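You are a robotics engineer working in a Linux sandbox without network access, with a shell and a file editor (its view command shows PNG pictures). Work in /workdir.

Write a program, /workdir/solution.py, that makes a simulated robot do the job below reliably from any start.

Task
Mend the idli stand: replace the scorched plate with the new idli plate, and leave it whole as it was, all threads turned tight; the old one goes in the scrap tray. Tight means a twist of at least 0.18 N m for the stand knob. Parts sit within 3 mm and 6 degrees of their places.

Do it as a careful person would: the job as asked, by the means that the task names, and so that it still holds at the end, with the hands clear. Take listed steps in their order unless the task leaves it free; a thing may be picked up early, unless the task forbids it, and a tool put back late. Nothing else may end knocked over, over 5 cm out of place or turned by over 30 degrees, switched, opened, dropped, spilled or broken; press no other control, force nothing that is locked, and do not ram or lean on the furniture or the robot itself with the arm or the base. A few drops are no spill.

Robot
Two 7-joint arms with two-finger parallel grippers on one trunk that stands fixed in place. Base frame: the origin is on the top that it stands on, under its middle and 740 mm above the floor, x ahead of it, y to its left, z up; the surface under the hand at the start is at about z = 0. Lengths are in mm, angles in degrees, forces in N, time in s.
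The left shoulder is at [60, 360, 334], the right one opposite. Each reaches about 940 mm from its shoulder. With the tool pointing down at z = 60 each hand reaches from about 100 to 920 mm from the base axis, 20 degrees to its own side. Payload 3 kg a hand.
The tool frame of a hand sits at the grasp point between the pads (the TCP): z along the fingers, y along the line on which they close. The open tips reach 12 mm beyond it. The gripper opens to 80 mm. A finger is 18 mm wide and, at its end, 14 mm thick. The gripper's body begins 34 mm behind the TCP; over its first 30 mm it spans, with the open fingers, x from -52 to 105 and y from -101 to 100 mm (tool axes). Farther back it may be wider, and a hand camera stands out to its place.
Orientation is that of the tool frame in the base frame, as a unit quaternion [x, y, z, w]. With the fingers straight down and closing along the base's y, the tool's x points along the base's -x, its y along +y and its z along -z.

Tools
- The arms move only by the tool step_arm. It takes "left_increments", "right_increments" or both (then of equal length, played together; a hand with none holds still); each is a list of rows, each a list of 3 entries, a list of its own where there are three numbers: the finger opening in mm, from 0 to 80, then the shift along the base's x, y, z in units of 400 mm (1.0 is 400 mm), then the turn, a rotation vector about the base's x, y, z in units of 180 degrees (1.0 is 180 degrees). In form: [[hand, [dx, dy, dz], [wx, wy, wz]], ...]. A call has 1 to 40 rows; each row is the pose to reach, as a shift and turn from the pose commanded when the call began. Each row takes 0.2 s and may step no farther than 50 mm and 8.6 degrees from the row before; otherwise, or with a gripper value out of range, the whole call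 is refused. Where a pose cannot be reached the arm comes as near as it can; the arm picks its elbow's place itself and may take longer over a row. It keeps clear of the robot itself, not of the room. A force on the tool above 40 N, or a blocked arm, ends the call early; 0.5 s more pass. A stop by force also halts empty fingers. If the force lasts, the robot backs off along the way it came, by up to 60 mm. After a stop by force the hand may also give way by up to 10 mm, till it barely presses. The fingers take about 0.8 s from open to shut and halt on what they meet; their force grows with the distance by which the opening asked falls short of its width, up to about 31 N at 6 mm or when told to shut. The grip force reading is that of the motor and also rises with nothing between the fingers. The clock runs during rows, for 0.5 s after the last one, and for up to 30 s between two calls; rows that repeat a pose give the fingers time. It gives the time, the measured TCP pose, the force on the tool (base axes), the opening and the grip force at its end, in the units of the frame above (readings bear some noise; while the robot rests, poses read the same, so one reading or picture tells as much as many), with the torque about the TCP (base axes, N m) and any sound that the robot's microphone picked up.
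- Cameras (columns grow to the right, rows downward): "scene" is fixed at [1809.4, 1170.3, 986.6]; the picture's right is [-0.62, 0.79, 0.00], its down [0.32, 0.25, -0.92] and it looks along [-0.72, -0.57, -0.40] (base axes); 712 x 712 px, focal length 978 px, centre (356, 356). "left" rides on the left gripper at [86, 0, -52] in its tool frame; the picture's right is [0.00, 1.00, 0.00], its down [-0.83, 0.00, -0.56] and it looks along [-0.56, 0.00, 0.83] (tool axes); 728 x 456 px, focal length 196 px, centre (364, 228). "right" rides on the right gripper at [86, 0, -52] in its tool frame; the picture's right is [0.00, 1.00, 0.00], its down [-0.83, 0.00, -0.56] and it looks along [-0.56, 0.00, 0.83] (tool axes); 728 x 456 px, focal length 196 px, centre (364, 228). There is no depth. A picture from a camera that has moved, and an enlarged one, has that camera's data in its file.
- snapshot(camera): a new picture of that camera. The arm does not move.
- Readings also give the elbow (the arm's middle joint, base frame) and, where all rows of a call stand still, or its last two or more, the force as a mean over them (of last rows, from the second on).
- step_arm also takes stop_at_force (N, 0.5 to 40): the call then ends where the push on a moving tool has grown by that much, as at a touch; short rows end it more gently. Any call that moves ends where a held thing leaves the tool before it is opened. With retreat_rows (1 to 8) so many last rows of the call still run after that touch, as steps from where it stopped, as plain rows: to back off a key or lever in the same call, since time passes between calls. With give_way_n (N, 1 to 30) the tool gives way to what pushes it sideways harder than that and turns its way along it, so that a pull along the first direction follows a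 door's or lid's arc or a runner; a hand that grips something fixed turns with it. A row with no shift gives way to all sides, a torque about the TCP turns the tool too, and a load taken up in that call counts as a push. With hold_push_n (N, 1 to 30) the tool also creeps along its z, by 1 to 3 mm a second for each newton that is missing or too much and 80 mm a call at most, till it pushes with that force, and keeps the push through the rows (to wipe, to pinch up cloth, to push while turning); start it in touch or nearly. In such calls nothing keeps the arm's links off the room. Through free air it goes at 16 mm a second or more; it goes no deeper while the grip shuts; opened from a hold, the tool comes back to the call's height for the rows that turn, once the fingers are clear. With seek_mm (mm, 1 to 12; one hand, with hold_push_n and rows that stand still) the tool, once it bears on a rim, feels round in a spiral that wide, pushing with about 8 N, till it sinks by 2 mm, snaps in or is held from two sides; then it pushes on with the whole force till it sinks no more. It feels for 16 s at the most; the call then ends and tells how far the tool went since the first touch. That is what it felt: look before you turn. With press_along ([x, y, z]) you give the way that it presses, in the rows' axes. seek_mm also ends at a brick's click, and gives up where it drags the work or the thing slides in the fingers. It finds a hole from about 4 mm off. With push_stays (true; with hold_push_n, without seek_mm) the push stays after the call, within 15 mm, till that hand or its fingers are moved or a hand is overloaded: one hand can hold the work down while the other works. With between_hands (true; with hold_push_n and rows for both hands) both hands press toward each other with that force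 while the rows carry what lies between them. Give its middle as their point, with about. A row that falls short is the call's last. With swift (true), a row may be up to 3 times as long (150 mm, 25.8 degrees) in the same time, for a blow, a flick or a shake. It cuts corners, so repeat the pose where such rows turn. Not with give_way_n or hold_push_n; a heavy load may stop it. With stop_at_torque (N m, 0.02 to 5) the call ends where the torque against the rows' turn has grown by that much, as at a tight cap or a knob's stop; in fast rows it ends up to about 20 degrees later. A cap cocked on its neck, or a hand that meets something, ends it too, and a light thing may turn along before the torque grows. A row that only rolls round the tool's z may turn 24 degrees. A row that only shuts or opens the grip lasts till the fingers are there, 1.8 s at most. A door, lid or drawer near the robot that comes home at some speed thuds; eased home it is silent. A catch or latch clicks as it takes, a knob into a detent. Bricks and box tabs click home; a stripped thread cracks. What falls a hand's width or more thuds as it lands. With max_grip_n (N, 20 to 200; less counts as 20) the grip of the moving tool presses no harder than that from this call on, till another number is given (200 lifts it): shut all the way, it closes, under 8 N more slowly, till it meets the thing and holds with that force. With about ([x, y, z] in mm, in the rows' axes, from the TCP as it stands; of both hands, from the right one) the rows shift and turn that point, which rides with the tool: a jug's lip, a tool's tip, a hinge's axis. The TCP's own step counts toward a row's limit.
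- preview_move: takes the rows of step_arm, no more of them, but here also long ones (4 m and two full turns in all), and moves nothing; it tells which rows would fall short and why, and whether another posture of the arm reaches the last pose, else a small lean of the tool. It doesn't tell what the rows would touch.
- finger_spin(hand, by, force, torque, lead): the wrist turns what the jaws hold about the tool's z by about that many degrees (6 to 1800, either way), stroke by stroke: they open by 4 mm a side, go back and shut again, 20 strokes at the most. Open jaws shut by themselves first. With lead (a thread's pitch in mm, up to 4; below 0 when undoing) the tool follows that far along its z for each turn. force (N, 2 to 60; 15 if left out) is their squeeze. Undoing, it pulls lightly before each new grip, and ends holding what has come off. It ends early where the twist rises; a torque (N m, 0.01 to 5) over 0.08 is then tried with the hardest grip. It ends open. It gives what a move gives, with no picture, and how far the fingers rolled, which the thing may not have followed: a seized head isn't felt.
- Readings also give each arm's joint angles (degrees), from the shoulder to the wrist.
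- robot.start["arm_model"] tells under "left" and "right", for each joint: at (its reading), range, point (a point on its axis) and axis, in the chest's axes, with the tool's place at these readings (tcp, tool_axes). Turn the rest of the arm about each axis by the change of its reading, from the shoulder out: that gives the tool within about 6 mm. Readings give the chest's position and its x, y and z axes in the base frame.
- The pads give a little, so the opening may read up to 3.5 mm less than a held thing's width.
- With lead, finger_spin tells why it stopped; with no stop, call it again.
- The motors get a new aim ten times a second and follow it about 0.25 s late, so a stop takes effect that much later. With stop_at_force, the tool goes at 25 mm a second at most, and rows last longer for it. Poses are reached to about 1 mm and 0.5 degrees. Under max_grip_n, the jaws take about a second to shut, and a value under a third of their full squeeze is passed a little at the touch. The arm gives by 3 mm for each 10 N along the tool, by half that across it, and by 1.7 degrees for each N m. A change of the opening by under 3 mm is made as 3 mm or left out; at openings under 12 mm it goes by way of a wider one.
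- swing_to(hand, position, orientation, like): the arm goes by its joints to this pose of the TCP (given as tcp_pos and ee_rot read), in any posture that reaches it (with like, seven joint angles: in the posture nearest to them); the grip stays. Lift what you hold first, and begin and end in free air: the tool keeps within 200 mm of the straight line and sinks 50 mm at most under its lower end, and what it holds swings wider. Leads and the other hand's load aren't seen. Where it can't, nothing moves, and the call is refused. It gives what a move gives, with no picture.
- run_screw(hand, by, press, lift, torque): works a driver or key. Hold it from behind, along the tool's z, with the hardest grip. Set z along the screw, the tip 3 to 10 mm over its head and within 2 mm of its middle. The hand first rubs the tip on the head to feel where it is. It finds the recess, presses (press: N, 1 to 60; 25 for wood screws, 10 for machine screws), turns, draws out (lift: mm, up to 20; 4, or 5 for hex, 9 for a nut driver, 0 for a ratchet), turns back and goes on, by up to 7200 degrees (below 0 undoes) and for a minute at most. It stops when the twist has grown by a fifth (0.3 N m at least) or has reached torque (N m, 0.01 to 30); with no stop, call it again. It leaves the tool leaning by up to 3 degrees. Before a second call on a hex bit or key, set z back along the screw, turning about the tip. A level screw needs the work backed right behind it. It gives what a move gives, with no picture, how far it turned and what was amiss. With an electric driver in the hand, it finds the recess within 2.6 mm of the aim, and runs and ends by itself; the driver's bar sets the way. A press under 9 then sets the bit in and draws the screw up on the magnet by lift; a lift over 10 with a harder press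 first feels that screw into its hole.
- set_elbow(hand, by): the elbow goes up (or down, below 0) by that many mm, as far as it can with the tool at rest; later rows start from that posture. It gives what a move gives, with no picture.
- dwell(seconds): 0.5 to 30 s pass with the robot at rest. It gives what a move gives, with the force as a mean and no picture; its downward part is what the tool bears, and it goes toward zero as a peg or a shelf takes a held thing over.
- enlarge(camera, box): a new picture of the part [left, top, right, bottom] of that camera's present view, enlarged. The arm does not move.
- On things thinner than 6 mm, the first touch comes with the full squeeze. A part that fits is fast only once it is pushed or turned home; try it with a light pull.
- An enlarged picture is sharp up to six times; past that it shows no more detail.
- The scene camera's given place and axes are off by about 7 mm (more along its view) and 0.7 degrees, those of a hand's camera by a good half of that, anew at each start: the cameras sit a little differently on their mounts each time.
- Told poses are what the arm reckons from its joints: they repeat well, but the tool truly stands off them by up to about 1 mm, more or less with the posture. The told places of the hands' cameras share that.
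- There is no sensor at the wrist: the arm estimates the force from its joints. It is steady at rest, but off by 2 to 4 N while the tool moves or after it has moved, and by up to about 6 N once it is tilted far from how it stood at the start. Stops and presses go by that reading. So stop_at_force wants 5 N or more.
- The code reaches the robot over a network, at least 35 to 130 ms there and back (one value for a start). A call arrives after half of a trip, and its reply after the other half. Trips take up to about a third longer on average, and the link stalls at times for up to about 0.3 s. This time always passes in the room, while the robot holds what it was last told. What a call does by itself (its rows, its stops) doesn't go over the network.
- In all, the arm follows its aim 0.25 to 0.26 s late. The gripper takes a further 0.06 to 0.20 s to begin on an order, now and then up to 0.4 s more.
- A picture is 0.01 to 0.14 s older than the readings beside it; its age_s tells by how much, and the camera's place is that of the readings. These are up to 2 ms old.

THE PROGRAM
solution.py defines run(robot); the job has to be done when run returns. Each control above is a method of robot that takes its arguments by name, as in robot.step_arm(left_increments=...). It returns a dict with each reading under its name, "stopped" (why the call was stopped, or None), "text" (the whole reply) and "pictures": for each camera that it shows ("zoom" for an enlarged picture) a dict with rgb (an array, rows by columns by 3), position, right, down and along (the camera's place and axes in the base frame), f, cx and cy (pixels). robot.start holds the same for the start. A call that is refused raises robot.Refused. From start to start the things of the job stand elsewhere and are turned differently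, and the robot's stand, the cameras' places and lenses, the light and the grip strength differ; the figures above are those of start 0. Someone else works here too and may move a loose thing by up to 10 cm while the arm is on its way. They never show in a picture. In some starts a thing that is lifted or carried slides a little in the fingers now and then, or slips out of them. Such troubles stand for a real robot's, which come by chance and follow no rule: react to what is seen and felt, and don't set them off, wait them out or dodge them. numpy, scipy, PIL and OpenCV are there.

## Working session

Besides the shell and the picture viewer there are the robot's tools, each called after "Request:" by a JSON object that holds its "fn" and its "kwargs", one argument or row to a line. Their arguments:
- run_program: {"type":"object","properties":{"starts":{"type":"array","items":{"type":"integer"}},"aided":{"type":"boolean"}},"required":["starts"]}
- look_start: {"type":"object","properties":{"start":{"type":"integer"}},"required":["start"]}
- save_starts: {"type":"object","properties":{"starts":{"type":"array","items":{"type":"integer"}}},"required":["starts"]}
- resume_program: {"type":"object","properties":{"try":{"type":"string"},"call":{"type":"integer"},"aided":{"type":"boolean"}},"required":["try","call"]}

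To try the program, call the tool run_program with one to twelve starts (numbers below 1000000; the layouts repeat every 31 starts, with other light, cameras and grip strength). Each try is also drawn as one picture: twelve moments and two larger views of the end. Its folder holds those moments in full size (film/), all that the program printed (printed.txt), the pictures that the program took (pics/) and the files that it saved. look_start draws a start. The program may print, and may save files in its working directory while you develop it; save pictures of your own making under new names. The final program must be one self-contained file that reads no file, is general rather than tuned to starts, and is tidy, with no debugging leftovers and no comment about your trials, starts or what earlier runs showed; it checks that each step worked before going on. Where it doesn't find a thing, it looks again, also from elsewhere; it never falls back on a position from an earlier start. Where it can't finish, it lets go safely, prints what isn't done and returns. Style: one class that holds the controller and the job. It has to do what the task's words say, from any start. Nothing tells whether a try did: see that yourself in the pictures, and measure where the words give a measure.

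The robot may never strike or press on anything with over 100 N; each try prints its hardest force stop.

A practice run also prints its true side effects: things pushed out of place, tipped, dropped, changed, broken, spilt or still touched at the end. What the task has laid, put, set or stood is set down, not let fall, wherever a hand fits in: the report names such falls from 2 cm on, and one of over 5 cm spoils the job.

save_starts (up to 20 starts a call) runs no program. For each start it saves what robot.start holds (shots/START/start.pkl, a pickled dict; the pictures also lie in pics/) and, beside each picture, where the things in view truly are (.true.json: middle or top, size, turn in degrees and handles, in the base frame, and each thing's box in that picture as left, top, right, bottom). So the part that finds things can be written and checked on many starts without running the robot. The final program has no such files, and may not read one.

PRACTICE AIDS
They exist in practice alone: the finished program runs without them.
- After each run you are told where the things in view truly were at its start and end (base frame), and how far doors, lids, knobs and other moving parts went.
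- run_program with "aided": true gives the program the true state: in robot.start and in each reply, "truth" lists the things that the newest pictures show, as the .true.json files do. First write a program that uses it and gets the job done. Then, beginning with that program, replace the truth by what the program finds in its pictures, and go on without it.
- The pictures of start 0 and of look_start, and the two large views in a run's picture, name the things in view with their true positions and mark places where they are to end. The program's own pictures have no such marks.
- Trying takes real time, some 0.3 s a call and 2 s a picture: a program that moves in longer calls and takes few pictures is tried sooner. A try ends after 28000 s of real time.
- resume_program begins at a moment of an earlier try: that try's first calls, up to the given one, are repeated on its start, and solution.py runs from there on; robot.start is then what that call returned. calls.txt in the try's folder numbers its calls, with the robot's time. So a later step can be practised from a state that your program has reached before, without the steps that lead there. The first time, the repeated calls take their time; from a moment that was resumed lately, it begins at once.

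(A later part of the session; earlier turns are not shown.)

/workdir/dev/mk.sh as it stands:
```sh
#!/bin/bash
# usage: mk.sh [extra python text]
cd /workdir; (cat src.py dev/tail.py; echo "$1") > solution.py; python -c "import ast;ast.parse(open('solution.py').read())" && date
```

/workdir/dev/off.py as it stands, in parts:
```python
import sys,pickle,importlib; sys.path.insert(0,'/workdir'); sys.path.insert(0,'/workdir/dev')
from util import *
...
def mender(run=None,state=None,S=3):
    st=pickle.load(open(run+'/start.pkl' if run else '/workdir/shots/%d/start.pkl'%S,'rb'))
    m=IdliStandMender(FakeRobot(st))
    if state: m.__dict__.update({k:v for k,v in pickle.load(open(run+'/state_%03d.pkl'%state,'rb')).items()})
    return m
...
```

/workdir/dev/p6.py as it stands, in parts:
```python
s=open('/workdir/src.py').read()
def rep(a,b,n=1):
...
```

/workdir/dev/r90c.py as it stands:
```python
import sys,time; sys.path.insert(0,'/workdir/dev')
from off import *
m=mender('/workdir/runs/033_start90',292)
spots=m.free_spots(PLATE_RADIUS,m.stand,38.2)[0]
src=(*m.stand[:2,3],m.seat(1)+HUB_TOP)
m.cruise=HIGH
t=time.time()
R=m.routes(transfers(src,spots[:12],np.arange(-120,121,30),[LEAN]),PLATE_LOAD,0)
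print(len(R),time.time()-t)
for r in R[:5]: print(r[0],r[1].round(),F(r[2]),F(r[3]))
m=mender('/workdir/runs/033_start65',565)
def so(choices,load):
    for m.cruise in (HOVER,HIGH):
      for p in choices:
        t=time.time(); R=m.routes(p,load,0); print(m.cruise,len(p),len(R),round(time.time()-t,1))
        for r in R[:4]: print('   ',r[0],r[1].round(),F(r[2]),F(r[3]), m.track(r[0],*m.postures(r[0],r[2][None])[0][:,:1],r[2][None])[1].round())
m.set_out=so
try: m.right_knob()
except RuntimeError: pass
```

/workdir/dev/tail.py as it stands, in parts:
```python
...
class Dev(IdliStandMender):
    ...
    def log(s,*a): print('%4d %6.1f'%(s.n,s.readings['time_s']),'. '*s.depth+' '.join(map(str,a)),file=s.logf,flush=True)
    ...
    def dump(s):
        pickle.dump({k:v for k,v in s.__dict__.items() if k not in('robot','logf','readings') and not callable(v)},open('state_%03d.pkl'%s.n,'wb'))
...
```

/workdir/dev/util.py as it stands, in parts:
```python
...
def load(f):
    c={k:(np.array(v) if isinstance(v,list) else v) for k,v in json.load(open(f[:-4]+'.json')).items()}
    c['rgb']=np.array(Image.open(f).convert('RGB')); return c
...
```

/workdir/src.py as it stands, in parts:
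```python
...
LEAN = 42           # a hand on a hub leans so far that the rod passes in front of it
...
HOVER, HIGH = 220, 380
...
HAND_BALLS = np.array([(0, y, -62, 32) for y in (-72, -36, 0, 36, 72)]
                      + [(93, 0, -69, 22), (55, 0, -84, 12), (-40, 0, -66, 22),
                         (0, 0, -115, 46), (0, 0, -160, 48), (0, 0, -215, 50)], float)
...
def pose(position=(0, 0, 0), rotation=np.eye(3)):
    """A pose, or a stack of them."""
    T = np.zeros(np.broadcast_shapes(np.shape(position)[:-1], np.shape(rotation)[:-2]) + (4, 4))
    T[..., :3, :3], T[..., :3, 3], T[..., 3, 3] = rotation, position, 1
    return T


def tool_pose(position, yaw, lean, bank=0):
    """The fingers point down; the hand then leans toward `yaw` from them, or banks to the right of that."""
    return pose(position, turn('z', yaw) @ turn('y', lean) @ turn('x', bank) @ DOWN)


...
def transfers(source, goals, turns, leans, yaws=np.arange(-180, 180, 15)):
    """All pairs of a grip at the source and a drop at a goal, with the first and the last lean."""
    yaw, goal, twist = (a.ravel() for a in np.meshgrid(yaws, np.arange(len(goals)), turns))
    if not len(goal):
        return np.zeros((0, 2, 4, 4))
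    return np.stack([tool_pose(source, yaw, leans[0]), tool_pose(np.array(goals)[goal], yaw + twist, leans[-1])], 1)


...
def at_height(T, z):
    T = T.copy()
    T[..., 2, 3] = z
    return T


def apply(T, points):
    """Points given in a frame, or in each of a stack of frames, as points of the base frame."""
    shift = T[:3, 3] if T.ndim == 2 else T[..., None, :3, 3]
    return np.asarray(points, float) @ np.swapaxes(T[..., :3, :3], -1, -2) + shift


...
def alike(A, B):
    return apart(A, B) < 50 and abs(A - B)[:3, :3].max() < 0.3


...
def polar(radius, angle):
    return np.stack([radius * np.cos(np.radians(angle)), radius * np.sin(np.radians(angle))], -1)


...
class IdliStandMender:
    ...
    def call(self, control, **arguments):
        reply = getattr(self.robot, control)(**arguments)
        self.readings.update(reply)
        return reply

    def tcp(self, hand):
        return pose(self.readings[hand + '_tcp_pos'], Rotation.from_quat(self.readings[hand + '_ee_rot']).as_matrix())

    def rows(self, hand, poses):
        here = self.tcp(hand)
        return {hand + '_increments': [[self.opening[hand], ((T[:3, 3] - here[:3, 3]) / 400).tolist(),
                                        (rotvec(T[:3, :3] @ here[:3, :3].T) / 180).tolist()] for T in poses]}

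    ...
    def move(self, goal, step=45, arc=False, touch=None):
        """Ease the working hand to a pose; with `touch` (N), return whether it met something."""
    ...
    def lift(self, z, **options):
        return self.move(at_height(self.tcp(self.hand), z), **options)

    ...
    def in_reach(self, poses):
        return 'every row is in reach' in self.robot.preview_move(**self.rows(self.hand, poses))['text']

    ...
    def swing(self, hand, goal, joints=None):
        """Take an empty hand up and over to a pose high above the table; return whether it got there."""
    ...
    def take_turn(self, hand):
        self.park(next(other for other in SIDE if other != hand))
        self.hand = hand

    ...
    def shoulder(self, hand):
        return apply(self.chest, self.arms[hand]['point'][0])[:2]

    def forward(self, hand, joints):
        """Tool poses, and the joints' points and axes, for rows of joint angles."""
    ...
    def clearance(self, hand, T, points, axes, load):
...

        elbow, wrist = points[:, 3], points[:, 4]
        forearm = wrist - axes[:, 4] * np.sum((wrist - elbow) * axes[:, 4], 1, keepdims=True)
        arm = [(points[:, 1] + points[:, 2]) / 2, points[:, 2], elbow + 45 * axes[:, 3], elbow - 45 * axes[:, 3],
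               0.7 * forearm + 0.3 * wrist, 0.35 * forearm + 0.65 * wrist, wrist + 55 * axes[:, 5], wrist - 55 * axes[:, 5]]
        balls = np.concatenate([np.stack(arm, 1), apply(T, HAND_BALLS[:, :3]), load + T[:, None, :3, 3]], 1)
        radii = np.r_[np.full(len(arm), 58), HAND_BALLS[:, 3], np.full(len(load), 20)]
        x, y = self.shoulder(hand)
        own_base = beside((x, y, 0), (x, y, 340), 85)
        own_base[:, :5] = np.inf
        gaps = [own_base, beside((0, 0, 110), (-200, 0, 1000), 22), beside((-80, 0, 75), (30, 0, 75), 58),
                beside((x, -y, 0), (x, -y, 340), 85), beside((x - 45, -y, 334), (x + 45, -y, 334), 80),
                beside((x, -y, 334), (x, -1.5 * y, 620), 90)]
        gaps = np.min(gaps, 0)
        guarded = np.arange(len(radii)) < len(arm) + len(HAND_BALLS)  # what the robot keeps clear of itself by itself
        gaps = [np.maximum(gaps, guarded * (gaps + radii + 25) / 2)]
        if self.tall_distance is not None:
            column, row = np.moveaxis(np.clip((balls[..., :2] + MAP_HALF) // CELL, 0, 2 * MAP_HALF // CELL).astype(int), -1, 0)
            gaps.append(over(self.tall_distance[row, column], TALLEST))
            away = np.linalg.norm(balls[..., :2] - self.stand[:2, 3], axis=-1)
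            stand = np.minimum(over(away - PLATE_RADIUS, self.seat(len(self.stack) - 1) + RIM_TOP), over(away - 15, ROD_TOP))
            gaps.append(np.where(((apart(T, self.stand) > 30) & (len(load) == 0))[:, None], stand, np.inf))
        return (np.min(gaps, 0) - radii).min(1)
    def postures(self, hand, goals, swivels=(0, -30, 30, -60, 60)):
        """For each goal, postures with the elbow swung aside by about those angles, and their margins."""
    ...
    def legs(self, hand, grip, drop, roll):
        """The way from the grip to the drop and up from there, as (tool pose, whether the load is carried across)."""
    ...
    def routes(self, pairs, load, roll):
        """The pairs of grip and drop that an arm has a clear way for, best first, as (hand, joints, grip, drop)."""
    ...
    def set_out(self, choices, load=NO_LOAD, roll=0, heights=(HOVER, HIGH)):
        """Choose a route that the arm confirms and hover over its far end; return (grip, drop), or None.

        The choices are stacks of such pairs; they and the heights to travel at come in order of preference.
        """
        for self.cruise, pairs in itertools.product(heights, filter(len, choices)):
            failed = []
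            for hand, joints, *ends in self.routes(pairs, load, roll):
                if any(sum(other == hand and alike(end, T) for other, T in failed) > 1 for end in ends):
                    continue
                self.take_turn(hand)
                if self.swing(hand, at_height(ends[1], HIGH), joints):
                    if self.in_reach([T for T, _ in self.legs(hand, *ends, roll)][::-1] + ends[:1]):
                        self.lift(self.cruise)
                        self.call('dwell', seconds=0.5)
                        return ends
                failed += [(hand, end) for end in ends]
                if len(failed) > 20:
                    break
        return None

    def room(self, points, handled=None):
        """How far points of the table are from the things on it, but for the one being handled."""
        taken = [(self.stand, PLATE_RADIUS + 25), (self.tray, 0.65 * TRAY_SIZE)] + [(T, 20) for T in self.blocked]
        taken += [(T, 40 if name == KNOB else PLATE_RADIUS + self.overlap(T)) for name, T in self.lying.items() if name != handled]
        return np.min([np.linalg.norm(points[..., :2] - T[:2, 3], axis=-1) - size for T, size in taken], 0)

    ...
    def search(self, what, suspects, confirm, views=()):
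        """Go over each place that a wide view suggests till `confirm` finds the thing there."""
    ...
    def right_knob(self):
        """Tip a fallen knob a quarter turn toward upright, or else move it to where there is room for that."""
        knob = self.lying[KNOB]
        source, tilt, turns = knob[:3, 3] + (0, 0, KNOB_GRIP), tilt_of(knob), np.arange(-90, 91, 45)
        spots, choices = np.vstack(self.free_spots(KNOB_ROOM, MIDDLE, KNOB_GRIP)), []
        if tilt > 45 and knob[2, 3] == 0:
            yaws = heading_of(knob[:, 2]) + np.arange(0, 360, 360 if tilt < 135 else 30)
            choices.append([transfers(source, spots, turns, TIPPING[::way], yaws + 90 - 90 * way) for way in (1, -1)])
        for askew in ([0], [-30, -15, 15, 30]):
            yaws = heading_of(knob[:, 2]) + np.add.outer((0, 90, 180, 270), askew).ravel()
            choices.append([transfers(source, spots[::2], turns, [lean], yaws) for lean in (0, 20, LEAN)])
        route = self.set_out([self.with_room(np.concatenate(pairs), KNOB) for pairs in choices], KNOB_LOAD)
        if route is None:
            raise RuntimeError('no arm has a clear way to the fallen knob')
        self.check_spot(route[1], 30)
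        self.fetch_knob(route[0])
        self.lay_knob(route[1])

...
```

View /workdir/runs/034_start65/film.png

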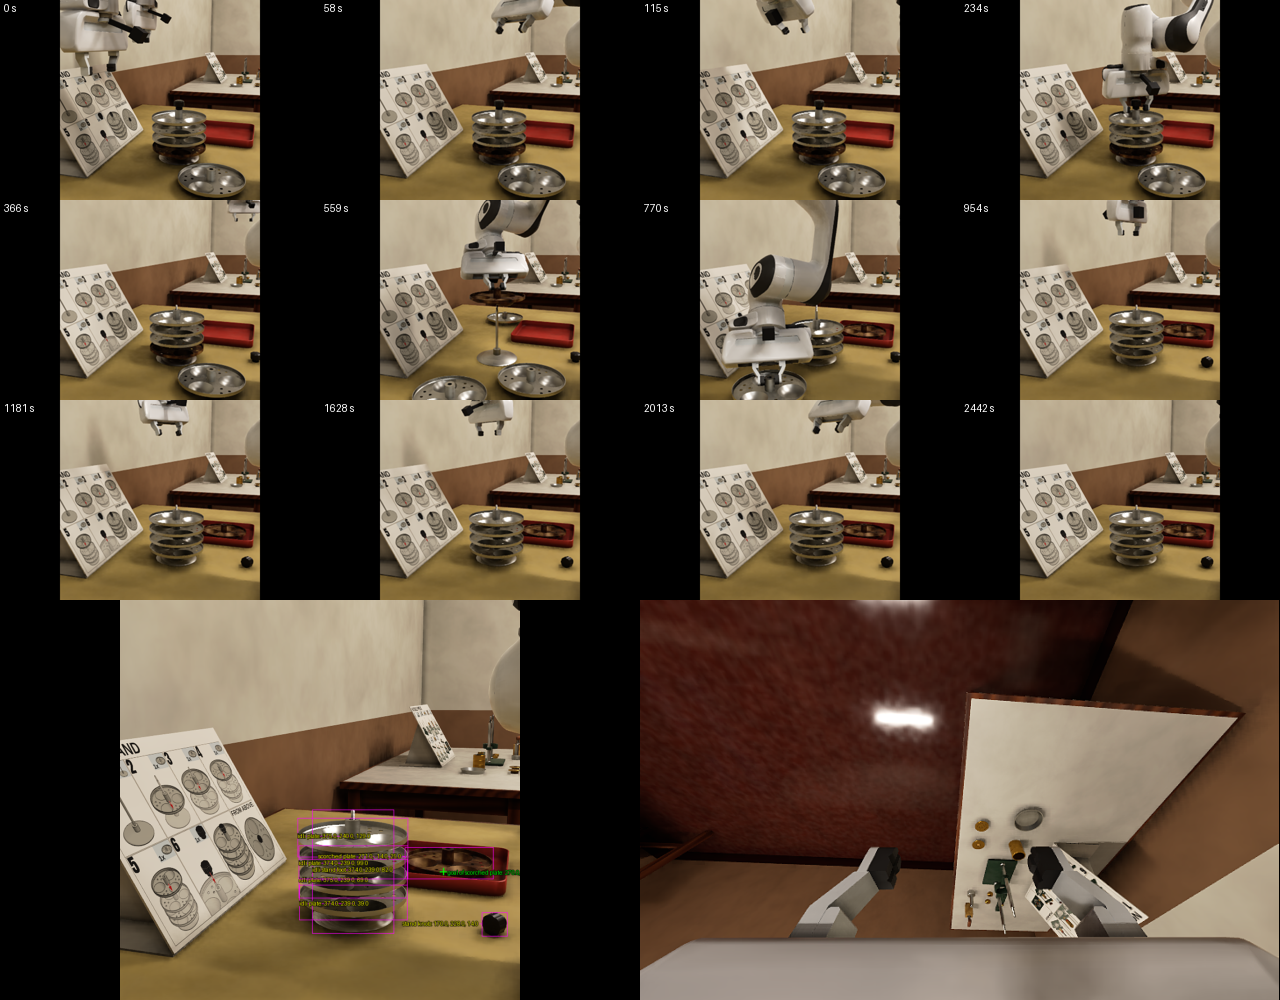

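```bash
cd /workdir && head -48 runs/034_start65/log.txt | sed -e 's/would fall short//; s/the arm would meet//' | cut -c1-250
```

```text
 565  869.5 > right_knob
 570  885.4 . PREVIEW right hand : row 15, 16, 17 (row 15:  the other arm; short by 22.0 mm and 0.0 degrees; another posture of the arm reaches the last pose)
 572  887.4 . PREVIEW right hand : row 15, 16, 17 (row 15:  the other arm; short by 20.0 mm and 2.0 degrees; another posture of the arm reaches the last pose)
 574  891.6 . PREVIEW right hand : row 16, 17 (row 16:  the robot's body; short by 4.0 mm and 0.0 degrees; no clear posture reaches the last pose from here; it does with the tool turned by [14.0, 24.0, 10.0] degrees about the base axes)
 576  898.6 . PREVIEW right hand : row 15, 17 (row 15:  the other arm; short by 12.0 mm and 0.0 degrees; no clear posture reaches the last pose from here; it does with the tool turned by [7.0, 13.0, 0.0] degrees about the base axes)
 578  905.7 . PREVIEW right hand : row 16, 17 (row 16:  the robot's body; short by 4.0 mm and 0.0 degrees; no clear posture reaches the last pose from here; it does with the tool turned by [14.0, 24.0, 10.0] degrees about the base axes)
 580  912.7 . PREVIEW right hand : row 15, 17 (row 15:  the other arm; short by 13.0 mm and 0.0 degrees; no clear posture reaches the last pose from here; it does with the tool turned by [8.0, 13.0, 0.0] degrees about the base axes)
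 582  915.5 . PREVIEW right hand : row 15, 16, 17 (row 15:  the other arm; short by 33.0 mm and 0.0 degrees; no clear posture reaches the last pose from here; it does with the tool turned by [29.0, 8.0, 0.0] degrees about the base axes)
 584  920.6 . PREVIEW right hand : row 14, 15, 16, 17 (row 14:  the other arm; short by 18.0 mm and 0.0 degrees; no clear posture reaches the last pose from here; it does with the tool turned by [29.0, 8.0, 0.0] degrees about the base axes)
 586  924.7 . PREVIEW right hand : row 15, 16, 17 (row 15:  the other arm; short by 22.0 mm and 3.0 degrees; no clear posture reaches the last pose from here; it does with the tool turned by [29.0, 8.0, 0.0] degrees about the base axes)
 588  927.7 . PREVIEW right hand : row 14, 15, 16, 17 (row 14:  the other arm; short by 21.0 mm and 3.0 degrees; no clear posture reaches the last pose from here; it does with the tool turned by [29.0, 8.0, 0.0] degrees about the base axes)
 590  933.9 . PREVIEW right hand : row 15, 16, 17 (row 15:  the other arm; short by 6.0 mm and 0.0 degrees; no clear posture reaches the last pose from here; it does with the tool turned by [15.0, 26.0, 0.0] degrees about the base axes)
 592  940.3 . PREVIEW right hand : row 15, 16, 17 (row 15:  the other arm; short by 9.0 mm and 0.0 degrees; another posture of the arm reaches the last pose)
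 594  942.2 . PREVIEW right hand : row 15, 16, 17 (row 15:  the other arm; short by 6.0 mm and 0.0 degrees; another posture of the arm reaches the last pose)
 596  943.9 . PREVIEW right hand : row 15, 16, 17 (row 15:  the other arm; short by 6.0 mm and 0.0 degrees; another posture of the arm reaches the last pose)
 598  946.5 . PREVIEW right hand : row 15, 16, 17 (row 15:  the other arm; short by 5.0 mm and 1.0 degrees; another posture of the arm reaches the last pose)
 600  948.5 . PREVIEW right hand : row 17 (row 17:  the robot's body; short by 37.0 mm and 0.0 degrees; no clear posture reaches the last pose from here; it does with the tool turned by [-7.0, 13.0, 4.0] degrees about the base axes)
 602  950.4 . PREVIEW right hand : row 15 (row 15:  the other arm; short by 13.0 mm and 2.0 degrees; another posture of the arm reaches the last pose)
 604  954.1 . PREVIEW right hand : row 14, 15, 16, 17 (row 14:  the other arm; short by 5.0 mm and 0.0 degrees; another posture of the arm reaches the last pose)
 606  956.1 . PREVIEW right hand : row 14, 15, 16, 17 (row 14:  the other arm; short by 11.0 mm and 1.0 degrees; another posture of the arm reaches the last pose)
 608  957.7 . PREVIEW right hand : row 15, 17 (row 15:  the other arm; short by 15.0 mm and 1.0 degrees; no clear posture reaches the last pose from here; it does with the tool turned by [4.0, 14.0, 5.0] degrees about the base axes)
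 610  964.0 . PREVIEW right hand : row 15, 16, 17 (row 15:  the other arm; short by 22.0 mm and 0.0 degrees; no clear posture reaches the last pose from here; it does with the tool turned by [13.0, 8.0, 0.0] degrees about the base axes)
 612  965.2 . PREVIEW right hand : row 15, 16, 17 (row 15:  the other arm; short by 23.0 mm and 0.0 degrees; no clear posture reaches the last pose from here; it does with the tool turned by [13.0, 8.0, 0.0] degrees about the base axes)
 614  967.0 . PREVIEW right hand : row 16, 17 (row 16:  the other arm; short by 111.0 mm and 0.0 degrees; no clear posture reaches the last pose from here; it does with the tool turned by [7.0, 13.0, 0.0] degrees about the base axes)
 616  969.7 . PREVIEW right hand : row 16, 17 (row 16:  the other arm; short by 111.0 mm and 0.0 degrees; no clear posture reaches the last pose from here; it does with the tool turned by [8.0, 13.0, 0.0] degrees about the base axes)
 618  972.4 . PREVIEW right hand : row 16, 17 (row 16:  the other arm; short by 182.0 mm and 1.0 degrees; no clear posture reaches the last pose from here; it does with the tool turned by [14.0, 24.0, 10.0] degrees about the base axes)
 620  976.0 . PREVIEW right hand : row 16, 17 (row 16:  the other arm; short by 164.0 mm and 0.0 degrees; no clear posture reaches the last pose from here; it does with the tool turned by [29.0, 8.0, 0.0] degrees about the base axes)
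 622  978.0 . PREVIEW right hand : row 16, 17 (row 16:  the other arm; short by 164.0 mm and 0.0 degrees; no clear posture reaches the last pose from here; it does with the tool turned by [29.0, 8.0, 0.0] degrees about the base axes)
 624  979.0 . PREVIEW right hand : row 16, 17 (row 16:  the other arm; short by 150.0 mm and 0.0 degrees; no clear posture reaches the last pose from here; it does with the tool turned by [15.0, 26.0, 0.0] degrees about the base axes)
 626  981.0 . PREVIEW right hand : row 16, 17 (row 16:  the other arm; short by 150.0 mm and 0.0 degrees; no clear posture reaches the last pose from here; it does with the tool turned by [15.0, 26.0, 0.0] degrees about the base axes)
 628  984.1 . PREVIEW right hand : row 15, 16, 17 (row 15:  the other arm; short by 17.0 mm and 2.0 degrees; another posture of the arm reaches the last pose)
 630  985.8 . PREVIEW right hand : row 15, 16, 17 (row 15:  the other arm; short by 16.0 mm and 0.0 degrees; another posture of the arm reaches the last pose)
 632  987.1 . PREVIEW right hand : row 16, 17 (row 16:  the other arm; short by 155.0 mm and 0.0 degrees; another posture of the arm reaches the last pose)
 634  988.8 . PREVIEW right hand : row 16, 17 (row 16:  the other arm; short by 153.0 mm and 0.0 degrees; another posture of the arm reaches the last pose)
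 636  989.8 . PREVIEW right hand : row 15, 16, 17 (row 15:  the other arm; short by 15.0 mm and 0.0 degrees; no clear posture reaches the last pose from here; it does with the tool turned by [-11.0, 11.0, 0.0] degrees about the base axes)
 638  995.9 . PREVIEW right hand : row 16, 17 (row 16:  the other arm; short by 177.0 mm and 0.0 degrees; no clear posture reaches the last pose from here; it does with the tool turned by [0.0, 15.0, 0.0] degrees about the base axes)
 640 1001.3 . PREVIEW right hand : row 16, 17 (row 16:  the other arm; short by 147.0 mm and 0.0 degrees; no clear posture reaches the last pose from here; it does with the tool turned by [8.0, 29.0, 0.0] degrees about the base axes)
 642 1005.7 . PREVIEW right hand : row 16, 17 (row 16:  the other arm; short by 177.0 mm and 0.0 degrees; no clear posture reaches the last pose from here; it does with the tool turned by [0.0, 15.0, 0.0] degrees about the base axes)
 644 1010.1 . PREVIEW right hand : row 15, 16, 17 (row 15:  the other arm; short by 34.0 mm and 0.0 degrees; no clear posture reaches the last pose from here; it does with the tool turned by [7.0, 28.0, -7.0] degrees about the base axes)
 646 1012.1 . PREVIEW right hand : row 15, 16, 17 (row 15:  the other arm; short by 31.0 mm and 4.0 degrees; no clear posture reaches the last pose from here; it does with the tool turned by [7.0, 28.0, -7.0] degrees about the base axes)
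 648 1016.0 . PREVIEW right hand : row 15, 16, 17 (row 15:  the other arm; short by 31.0 mm and 4.0 degrees; no clear posture reaches the last pose from here; it does with the tool turned by [0.0, 30.0, 0.0] degrees about the base axes)
 648 1016.0 . set_out r -> None [ 48  12   3  96 -21  75 -78]
 648 1016.0 . ! right_knob RuntimeError('no arm has a clear way to the fallen knob') at ['right_knob'] <499.5 80.2 380.2 y135.4 t159.9> 79.9
 648 1016.0 > recover
 655 1023.7 . see_stand r -> 4 <373.7 240.6 108.9 y-47.5 t0.9> False q0.71
 656 1023.7 TRUTH stand foot [374, 239, 82] y-19 t0 | idli plate [374, 239, 39] y-17 t0 | idli plate [375, 239, 69] y-77 t0 | idli plate [374, 239, 99] y-17 t0 | idli plate [375, 240, 129] y43 t0 | stand knob [170, 228, 14] y-30 t90 | ched plate [271
 656 1023.7 > right_knob
 658 1027.0 . PREVIEW right hand : row 15, 16, 17 (row 15:  the other arm; short by 24.0 mm and 0.0 degrees; another posture of the arm reaches the last pose)
```

```bash
cd /workdir && cat > dev/h5.py <<'EOF'
import re
def HOOK(d):
    rng=np.random.default_rng(0); out=[]
    for hand,centre,rangeb,n in (('right',(60,360),(-100,30),70),('right',(0,0),(-10,90),35),('left',(60,360),(-100,80),50),('left',(0,0),(-10,90),45)):
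        d.take_turn(hand); k=0; tries=0
        while k<n and tries<3000:
            tries+=1
            b=rng.uniform(*rangeb); z=rng.choice([60,90,120,170,220,380]); lean=rng.choice([0,0,30,42,42]); yaw=rng.uniform(-180,180)
            r0=rng.uniform(300,380)
            p=np.array(centre)+polar(r0,b)
            if p[1]<-40 or p[0]<120: continue
            T=tool_pose((*p,z),yaw,lean)
            j,m=d.postures(hand,np.array([at_height(T,HIGH),T]))
            if m.max(1).min()<20: continue
            if not d.swing(hand,at_height(T,HIGH),j[0,m[0].argmax()]): continue
            if not d.in_reach([T]): continue
            try:
                d.move(T)
                way=[pose((*polar(-s,b),0))@T for s in np.linspace(0,r0-60,40)]
                txt=d.robot.preview_move(**d.rows(hand,way))['text']
                mm=re.search(r'\(row (\d+): ([^;]*);',txt)
                if mm and 'meet' in mm.group(2):
                    i=int(mm.group(1))-1
                    d.call('step_arm',**d.rows(hand,way[:i+1][::-1][::4][::-1]))
                    d.call('dwell',seconds=0.5)
                    out.append(dict(hand=hand,why=mm.group(2),joints=d.readings[hand+'_joint angles'],other=d.readings[('left' if hand=='right' else 'right')+'_joint angles'],tcp=d.tcp(hand),goal=way[i],centre=centre,txt=txt))
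                    k+=1; pickle.dump(out,open('probe.pkl','wb'))
                    d.move(T)
            except RuntimeError as e: d.log('!',e)
    print(len(out))
EOF
dev/mk.sh "$(cat dev/h5.py)"
```

```text
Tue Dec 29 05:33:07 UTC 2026
```

Request:
{"fn": "run_program", "kwargs": {
  "starts": [18],
  "aided": true
}}

```text
start 18: the program ran to its end; ended at 3739 s after 2488 calls; force stops 0; side effects: none; picture: runs/035_start18/film.png
truly, at the start (base frame, mm): idli stand foot middle [226.0, -209.0, 82.0], turned 76.0 degrees; idli plate middle [272.0, -361.0, 21.0], turned 71.0 degrees; idli plate middle [226.0, -209.0, 69.0], turned 136.0 degrees; idli plate middle [226.0, -209.0, 99.0], turned 76.0 degrees; idli plate middle [225.0, -209.0, 129.0], turned 136.0 degrees; stand knob middle [226.0, -209.0, 163.0], turned 76.0 degrees; scorched plate middle [226.0, -209.0, 39.0], turned 76.0 degrees; scrap top [299.0, 118.0, 4.0], turned 71.0 degrees; scrap tray middle [299.0, 118.0, 14.0], turned 71.0 degrees
truly, at the end (base frame, mm): idli stand foot middle [212.0, -214.0, 82.0], turned 88.0 degrees; idli plate middle [212.0, -213.0, 69.0], turned 148.0 degrees; idli plate middle [212.0, -214.0, 99.0], turned 88.0 degrees; idli plate middle [211.0, -214.0, 129.0], turned 148.0 degrees; stand knob middle [212.0, -214.0, 163.0], turned 88.0 degrees; scorched plate middle [212.0, -214.0, 39.0], turned 88.0 degrees; scrap top [299.0, 118.0, 4.0], turned 71.0 degrees; scrap tray middle [299.0, 118.0, 14.0], turned 71.0 degrees
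200
```

```bash
cd /workdir && ls runs/035_start18 | head -20 && cat > dev/fitp.py <<'EOF'
import sys; sys.path.insert(0,'/workdir/dev')
from off import *
m=mender('/workdir/runs/035_start18')
D=pickle.load(open('/workdir/runs/035_start18/probe.pkl','rb'))
from collections import Counter
print(Counter((d['hand'],d['centre'],d['why']) for d in D))
def balls(hand,j):
    T,points,axes=m.forward(hand,np.array([j],float))
    elbow, wrist = points[:, 3], points[:, 4]
    forearm = wrist - axes[:, 4] * np.sum((wrist - elbow) * axes[:, 4], 1, keepdims=True)
    arm = [(points[:, 1] + points[:, 2]) / 2, points[:, 2], elbow + 45 * axes[:, 3], elbow - 45 * axes[:, 3],
           0.7 * forearm + 0.3 * wrist, 0.35 * forearm + 0.65 * wrist, wrist + 55 * axes[:, 5], wrist - 55 * axes[:, 5]]
    return np.concatenate([np.stack(arm, 1), apply(T, HAND_BALLS[:, :3])], 1)[0], np.r_[np.full(8,58),HAND_BALLS[:,3]]
def beside(b,start,end,radius):
    line=np.subtract(end,start); share=np.clip((b-start)@line/(line@line),0,1)
    return np.linalg.norm(b-start-share[...,None]*line,axis=-1)-radius
names=['own','pole','trunk','col','shl','link']
G={}
for d in D:
    h=d['hand']; b,r=balls(h,d['joints']); x,y=m.shoulder(h)
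    own=beside(b,(x,y,0),(x,y,340),85); own[:5]=np.inf
    g=np.array([own,beside(b,(0,0,110),(-200,0,1000),22),beside(b,(-80,0,75),(30,0,75),58),beside(b,(x,-y,0),(x,-y,340),85),beside(b,(x-45,-y,334),(x+45,-y,334),80),beside(b,(x,-y,334),(x,-1.5*y,620),90)])-r
    i,k=np.unravel_index(g.argmin(),g.shape)
    G.setdefault((d['why'][-14:],names[i],k),[]).append(int(g.min()))
for k in sorted(G): print(k,sorted(G[k]))
EOF
python dev/fitp.py
```

```text
calls.txt
film
film.png
log.txt
pics
printed.txt
probe.pkl
solution.py
start.pkl
Counter({('right', (60, 360), 'the arm would meet the other arm'): 52, ('left', (60, 360), "the arm would meet the robot's body"): 50, ('left', (0, 0), "the arm would meet the robot's body"): 45, ('right', (0, 0), "the arm would meet the robot's body"): 35, ('right', (60, 360), "the arm would meet the robot's body"): 18})
(' the other arm', 'col', np.int64(8)) [-21, -18, 12, 15, 22, 26]
(' the other arm', 'col', np.int64(12)) [-22, -11, -11, 12, 13, 16]
(' the other arm', 'col', np.int64(13)) [2, 16, 18, 24, 25]
(' the other arm', 'link', np.int64(8)) [1, 29, 50]
(' the other arm', 'link', np.int64(13)) [12]
(' the other arm', 'link', np.int64(18)) [7]
(' the other arm', 'shl', np.int64(6)) [25, 32, 34, 36]
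(' the other arm', 'shl', np.int64(8)) [13, 20, 22, 30, 31, 31, 41]
(' the other arm', 'shl', np.int64(11)) [74]
(' the other arm', 'shl', np.int64(12)) [7, 14, 29, 36, 39]
(' the other arm', 'shl', np.int64(13)) [7]
(' the other arm', 'shl', np.int64(15)) [29, 30]
(' the other arm', 'shl', np.int64(17)) [29, 32]
(' the other arm', 'shl', np.int64(18)) [17, 20, 22, 22, 25, 27, 33, 39]
("e robot's body", 'col', np.int64(8)) [11, 12, 16, 16, 20, 20, 29, 30]
("e robot's body", 'col', np.int64(12)) [7, 17, 20]
("e robot's body", 'col', np.int64(13)) [3, 11, 12, 14]
("e robot's body", 'col', np.int64(15)) [14, 16]
("e robot's body", 'col', np.int64(18)) [14]
("e robot's body", 'own', np.int64(6)) [14, 23, 24]
("e robot's body", 'own', np.int64(7)) [23, 25, 26, 27, 29, 32]
("e robot's body", 'own', np.int64(8)) [-13, -11, -5, 1, 1, 2, 17, 23, 24]
("e robot's body", 'own', np.int64(9)) [23, 26]
("e robot's body", 'own', np.int64(10)) [21, 21]
("e robot's body", 'own', np.int64(11)) [25]
("e robot's body", 'own', np.int64(12)) [-12, -8, -7, 5, 10, 10, 15, 15, 18, 23, 23]
("e robot's body", 'own', np.int64(13)) [-17, -15, -15, -15, -12, -4, -3, 3, 11, 14, 27, 35, 35]
("e robot's body", 'own', np.int64(15)) [13]
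("e robot's body", 'pole', np.int64(3)) [5, 17]
("e robot's body", 'pole', np.int64(6)) [-5, 6]
("e robot's body", 'pole', np.int64(7)) [-2, 8, 10]
("e robot's body", 'pole', np.int64(8)) [-11, -10, -6, -4, -4, -4, -3, -2, -2, 0, 0, 4, 11, 12]
("e robot's body", 'pole', np.int64(12)) [-15, -7, -6, -6, -3, -1, -1, 2]
("e robot's body", 'pole', np.int64(13)) [-11, -11, -10, -2]
("e robot's body", 'pole', np.int64(15)) [-8]
("e robot's body", 'pole', np.int64(18)) [-12, -6, -5, -4, 2, 3, 4, 6, 15]
("e robot's body", 'trunk', np.int64(8)) [-45, -43, -40, -38, -32, -31, -26, -21, -16, -16, -15, -12, -11, -7]
("e robot's body", 'trunk', np.int64(9)) [-32, -30, -18, -16, -6, 5]
("e robot's body", 'trunk', np.int64(10)) [-11]
("e robot's body", 'trunk', np.int64(11)) [-31, -30, -28, 0, 9]
("e robot's body", 'trunk', np.int64(12)) [-38, -36, -32, -26, -23, -12, -5]
("e robot's body", 'trunk', np.int64(13)) [-25]
("e robot's body", 'trunk', np.int64(15)) [-42, -30, -27, -24, -8]
```

```bash
cd /workdir && cat >> dev/fitp.py <<'EOF'
print(D[0]['other'],D[-1]['other'])
B=[];
for d in D:
    b,r=balls(d['hand'],d['joints']); b=b.copy()
    if d['hand']=='right': b[:,1]*=-1      # mirror: own shoulder always at +y
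    B.append(b)
B=np.array(B); r0=r
def caps(p):
    return [((p[0],360,p[1]),(p[2],360,p[3]),p[4]),            # own column
            ((p[5],0,p[6]),(p[7],0,p[8]),p[9]),                # pole
            ((p[10],0,p[11]),(p[12],0,p[11]),p[13]),           # trunk
            ((p[0],-360,p[1]),(p[2],-360,p[3]),p[4]),          # other column
            ((60-p[14],-360,p[15]),(60+p[14],-360,p[15]),p[16]),
            ((60,-360,334),(60,-540,620),p[17])]
p0=np.array([60,0,60,340,85, 0,110,-200,1000,22, -80,75,30,58, 45,334,80,90.])
def margin(v,B=B):
    p=v[:len(p0)]; r=r0+(v[len(p0):] if len(v)>len(p0) else 0)
    g=np.array([beside(B,*c) for c in caps(p)])-r
    g[0,:,:5]=np.inf
    return g.min((0,2)),g
for nb in (0,19):
    v0=np.r_[p0,np.zeros(nb)]
    res=least_squares(lambda v:np.r_[margin(v)[0]/5,(v-v0)/np.r_[np.full(len(p0),40),np.full(nb,10)]],v0,loss='soft_l1')
    mg=margin(res.x)[0]
    print(res.x.round()); print(np.percentile(mg,[0,2,5,25,50,75,95,98,100]).round(), mg.std())
    for s in (slice(0,70),slice(70,105),slice(105,155),slice(155,200)): print('  ',np.percentile(mg[s],[0,10,50,90,100]).round())
EOF
python dev/fitp.py | tail -18
```

```text
("e robot's body", 'trunk', np.int64(15)) [-42, -30, -27, -24, -8]
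[-71.9, 19.9, -18.1, 79.7, 6.0, 81.4, -4.2] [-71.8, 19.5, -18.3, 80.5, 6.2, 80.7, -4.4]
[  81.   -0.   94.  345.   79.    5.  111. -182. 1004.   13.  -80.    9.
   31.   84.   60.  350.   98.   71.]
[-39. -20. -18.  -5.   0.   5.  20.  29.  36.] 11.101022487965853
   [-38. -12.  -0.  12.  36.]
   [-13. -10.   1.   6.  31.]
   [-39. -18.   1.  15.  30.]
   [-17.  -7.  -0.  11.  28.]
[  83.    1.   65.  331.   95.   -3.  109. -201. 1000.   24.  -80.   10.
   33.   74.   63.  349.  100.   90.    0.    0.   -0.   -0.    0.    0.
    5.   13.   -4.   13.   -0.   13.   -7.  -15.    0.   -6.    0.    3.
   -6.]
[-37. -17. -13.  -5.  -0.   4.  11.  19.  27.] 8.424048998053433
   [-37.  -9.  -1.   7.  19.]
   [-17. -10.   1.   7.  26.]
   [-17. -12.   1.   9.  27.]
   [-15.  -7.  -0.   8.  20.]
```

```bash
cd /workdir && cat >> dev/fitp.py <<'EOF'
print('--- symmetric')
def caps(p):
    return [((p[0],360,0),(p[0],360,p[1]),p[2]),((60-p[3],360,p[4]),(60+p[3],360,p[4]),p[5]),
            ((0,0,110),(-190,0,1000),p[6]),((-80,0,p[7]),(p[8],0,p[7]),p[9]),
            ((p[0],-360,0),(p[0],-360,p[1]),p[2]),((60-p[3],-360,p[4]),(60+p[3],-360,p[4]),p[10]),((60,-360,334),(60,-540,620),p[11])]
p0=np.array([60,340,85,45,334,80,22,40,30,70,90,80.])
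def margin(v,B=B):
    g=np.array([beside(B,*c) for c in caps(v)])-r0
    g[:2,:,:5]=np.inf
    return g.min((0,2)),g
res=least_squares(lambda v:np.r_[margin(v)[0]/5,(v-p0)/40],p0,loss='soft_l1')
for v in (res.x,np.array([75,340,80,50,340,85,15,10,30,85,100,75.]),np.array([75,340,80,55,345,85,15,10,30,85,100,75.])):
    mg=margin(v)[0]
    print(v.round()); print(np.percentile(mg,[0,2,5,25,50,75,95,98,100]).round(), mg.std())
    for s in (slice(0,70),slice(70,105),slice(105,155),slice(155,200)): print('  ',np.percentile(mg[s],[0,10,50,90,100]).round())
EOF
python dev/fitp.py | sed -n '/symmetric/,$p'
```

```text
--- symmetric
[ 84. 337.  81.  56. 350.  66.  18.   3.  31.  89. 101.  80.]
[-37. -21. -16.  -5.   0.   6.  19.  29.  37.] 11.103280916510387
   [-37. -12.  -0.  11.  37.]
   [-13. -10.   0.   6.  31.]
   [-34. -16.  -0.  19.  33.]
   [-18.  -7.   1.  12.  28.]
[ 75. 340.  80.  50. 340.  85.  15.  10.  30.  85. 100.  75.]
[-50. -29. -19.  -5.   1.   8.  23.  29.  47.] 13.007367810953127
   [-29. -11.   5.  17.  47.]
   [-15.  -8.   1.   9.  29.]
   [-50. -23. -10.  23.  30.]
   [-19.  -5.   2.  15.  31.]
[ 75. 340.  80.  55. 345.  85.  15.  10.  30.  85. 100.  75.]
[-54. -28. -22.  -8.  -0.   7.  20.  29.  41.] 13.273896991387652
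   [-29. -11.   3.  17.  41.]
   [-15.  -8.   1.   9.  29.]
   [-54. -24. -14.  20.  30.]
   [-19.  -5.   2.  15.  31.]
```

```bash
cd /workdir && cat > dev/p7.py <<'EOF'
s=open('/workdir/src.py').read()
def rep(a,b,n=1):
    global s
    assert s.count(a)==n,(s.count(a),a)
    s=s.replace(a,b)
a=s.index("        own_base = beside("); b=s.index("        guarded = ")
s=s[:a]+'''        own_base = np.minimum(beside((x + 24, y, 0), (x + 24, y, 340), 81), beside((x - 56, y, 350), (x + 56, y, 350), 66))
        own_base[:, :5] = np.inf
        trunk = [beside((0, 0, 110), (-190, 0, 1000), 18), beside((-80, 0, 0), (30, 0, 0), 89)]
        other_arm = [beside((x + 24, -y, 0), (x + 24, -y, 340), 81), beside((x - 56, -y, 350), (x + 56, -y, 350), 100),
                     beside((x, -y, 334), (x, -1.5 * y, 620), 80)]
        gaps = np.min([own_base, *trunk, *other_arm], 0)
'''+s[b:]
rep("""    if not len(goal):
        return np.zeros((0, 2, 4, 4))
""","")
a=s.index("            failed = []\n"); b=s.index("    def room(")
s=s[:a]+'''            failed = []
            for hand, joints, grip, drop in self.routes(pairs, load, roll):
                if any(sum(other == hand and alike(end, T) for other, T in failed) > 1 for end in (grip, drop)):
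                    continue
                self.take_turn(hand)
                way = [T for T, _ in self.legs(hand, grip, drop, roll)][::-1] + [grip]
                if not self.swing(hand, way[0], joints):
                    failed.append((hand, drop))
                elif not self.in_reach(way):
                    failed.append((hand, grip if self.in_reach(way[:len(way) // 2]) else drop))
                else:
                    self.lift(self.cruise)
                    self.call('dwell', seconds=0.5)
                    return grip, drop
                if len(failed) > 12:
                    break
        return None

'''+s[b:]
rep("for lean in (0, 20, LEAN)])","for lean in (0, 15, 30, 45)])")
open('/workdir/src.py','w').write(s)
EOF
python dev/p7.py && python dev/r90c.py; python -c "
import sys; sys.path.insert(0,'.')
from src import *
print(transfers((0,0,0),np.zeros((0,3)),[0,30],[42]).shape)"
```

```text
197 1.9645435810089111
left [ 60.  41.   3.  60. -45.  74. -92.] <309.4 194.7 90.0 y-105.0 t138.0> <535.0 -270.0 38.2 y-165.0 t138.0>
left [  57.   35.    3.   73.  -41.   47. -115.] <309.4 194.7 90.0 y-105.0 t138.0> <535.0 -305.0 38.2 y165.0 t138.0>
left [  60.   39.    5.   66.  -43.   52. -112.] <309.4 194.7 90.0 y-105.0 t138.0> <500.0 -340.0 38.2 y165.0 t138.0>
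right [ 18.  -9.   7. 126. -42.  76. -65.] <309.4 194.7 90.0 y-165.0 t138.0> <535.0 -270.0 38.2 y105.0 t138.0>
left [ 56.  38.   2.  63. -44.  81. -84.] <309.4 194.7 90.0 y-90.0 t138.0> <570.0 -200.0 38.2 y-150.0 t138.0>
220 0 0 0.0
220 1055 313 0.5
    right [  25.    4.   19.  111.    4.   51. -198.] <170.9 232.2 17.0 y-120.0 t165.0> <500.0 80.0 17.0 y-120.0 t165.0> [9.]
    right [  34.   -4.   13.  120.   -9.   52. -144.] <170.9 232.2 17.0 y-120.0 t165.0> <465.0 45.0 17.0 y-165.0 t165.0> [9.]
    right [  62.    3.  -17.  108.    1.   69. -106.] <170.9 232.2 17.0 y150.0 t180.0> <465.0 45.0 17.0 y150.0 t180.0> [21.]
    right [  77.   -5.  -29.  120.  -13.   52. -141.] <170.9 232.2 17.0 y-120.0 t165.0> <465.0 45.0 17.0 y-165.0 t165.0> [9.]
220 4294 703 1.6
    left [-30. -36.   6. 146. -16. 110. -26.] <170.9 232.2 17.0 y-90.0 t135.0> <220.0 500.0 17.0 y-0.0 t135.0> [27.]
    left [ 54.  -6.  -7. 124. -49.  72. -68.] <170.9 232.2 17.0 y-90.0 t135.0> <500.0 80.0 17.0 y-135.0 t135.0> [27.]
    left [ 60.  39.  -4.  56. -24. 122. -40.] <170.9 232.2 17.0 y-90.0 t135.0> <465.0 -95.0 17.0 y-90.0 t135.0> [27.]
    left [ 46.  47. -10.  41.   2. 137.  -7.] <170.9 232.2 17.0 y-90.0 t135.0> <500.0 -25.0 17.0 y-45.0 t135.0> [27.]
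380 0 0 0.0
380 1055 16 0.5
    right [ 64.  11. -31. 100.  32.  87.  56.] <170.9 232.2 17.0 y-30.0 t150.0> <465.0 45.0 17.0 y-30.0 t150.0> [18.]
    right [ 54.   6. -14. 104.  16.  76.  65.] <170.9 232.2 17.0 y-30.0 t165.0> <465.0 45.0 17.0 y-30.0 t165.0> [8.]
    right [ 61.  25. -18.  76.  -1. 109. -17.] <170.9 232.2 17.0 y-30.0 t150.0> <465.0 45.0 17.0 y60.0 t150.0> [18.]
    right [51. 11. -9. 95.  8. 87. 25.] <170.9 232.2 17.0 y-30.0 t165.0> <465.0 45.0 17.0 y15.0 t165.0> [8.]
380 4294 91 1.5
    right [ 53.   8. -12. 101.  14.  81.  52.] <170.9 232.2 17.0 y-15.0 t165.0> <465.0 45.0 17.0 y-15.0 t165.0> [16.]
    right [50. 12. -7. 93.  5. 89. 12.] <170.9 232.2 17.0 y-15.0 t165.0> <465.0 45.0 17.0 y30.0 t165.0> [16.]
    left [ 53.  34.  -4.  66.  37. 110.  52.] <170.9 232.2 17.0 y-90.0 t135.0> <360.0 -200.0 17.0 y-0.0 t135.0> [27.]
    right [ 50.   5. -18. 104.  13.  82.  45.] <170.9 232.2 17.0 y-15.0 t165.0> <500.0 -25.0 17.0 y-15.0 t165.0> [16.]
(0, 2, 4, 4)
```

```bash
cd /workdir && dev/mk.sh "RESUME='/workdir/runs/033_start65/state_565.pkl'; MOST_TROUBLES=2"
```

```text
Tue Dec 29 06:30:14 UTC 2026
```

Request:
{"fn": "resume_program", "kwargs": {
  "try": "033_start65",
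  "call": 565,
  "aided": true
}}

```text
start 65: the program ran to its end; ended at 1353 s after 338 calls; force stops 0; side effects: none; picture: runs/036_start65/film.png
truly, at the start (base frame, mm): idli stand foot middle [369.0, 231.0, 82.0], turned -36.0 degrees; idli plate middle [245.0, 368.0, 21.0], turned -78.0 degrees; idli plate middle [369.0, 232.0, 69.0], turned 24.0 degrees; idli plate middle [369.0, 232.0, 99.0], turned -36.0 degrees; idli plate middle [369.0, 232.0, 129.0], turned 24.0 degrees; stand knob middle [369.0, 231.0, 163.0], turned -36.0 degrees; scorched plate middle [369.0, 231.0, 39.0], turned -36.0 degrees; scrap top [270.0, -13.0, 4.0], turned -89.0 degrees; idli stand leaflet middle [660.0, 242.0, 133.0], turned -86.0 degrees
truly, at the end (base frame, mm): idli stand foot middle [378.0, 243.0, 82.0], turned -30.0 degrees; idli plate middle [378.0, 243.0, 39.0], turned -29.0 degrees; idli plate middle [378.0, 243.0, 69.0], turned -89.0 degrees; idli plate middle [378.0, 242.0, 99.0], turned -29.0 degrees; idli plate middle [378.0, 243.0, 129.0], turned 30.0 degrees; stand knob middle [378.0, 243.0, 163.0], turned -6.0 degrees; scorched plate middle [271.0, -14.0, 25.0], turned -17.0 degrees; scrap top [270.0, -13.0, 4.0], turned -89.0 degrees
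Done: the stand is mended, its knob tightened with about 0.32 N m.
```

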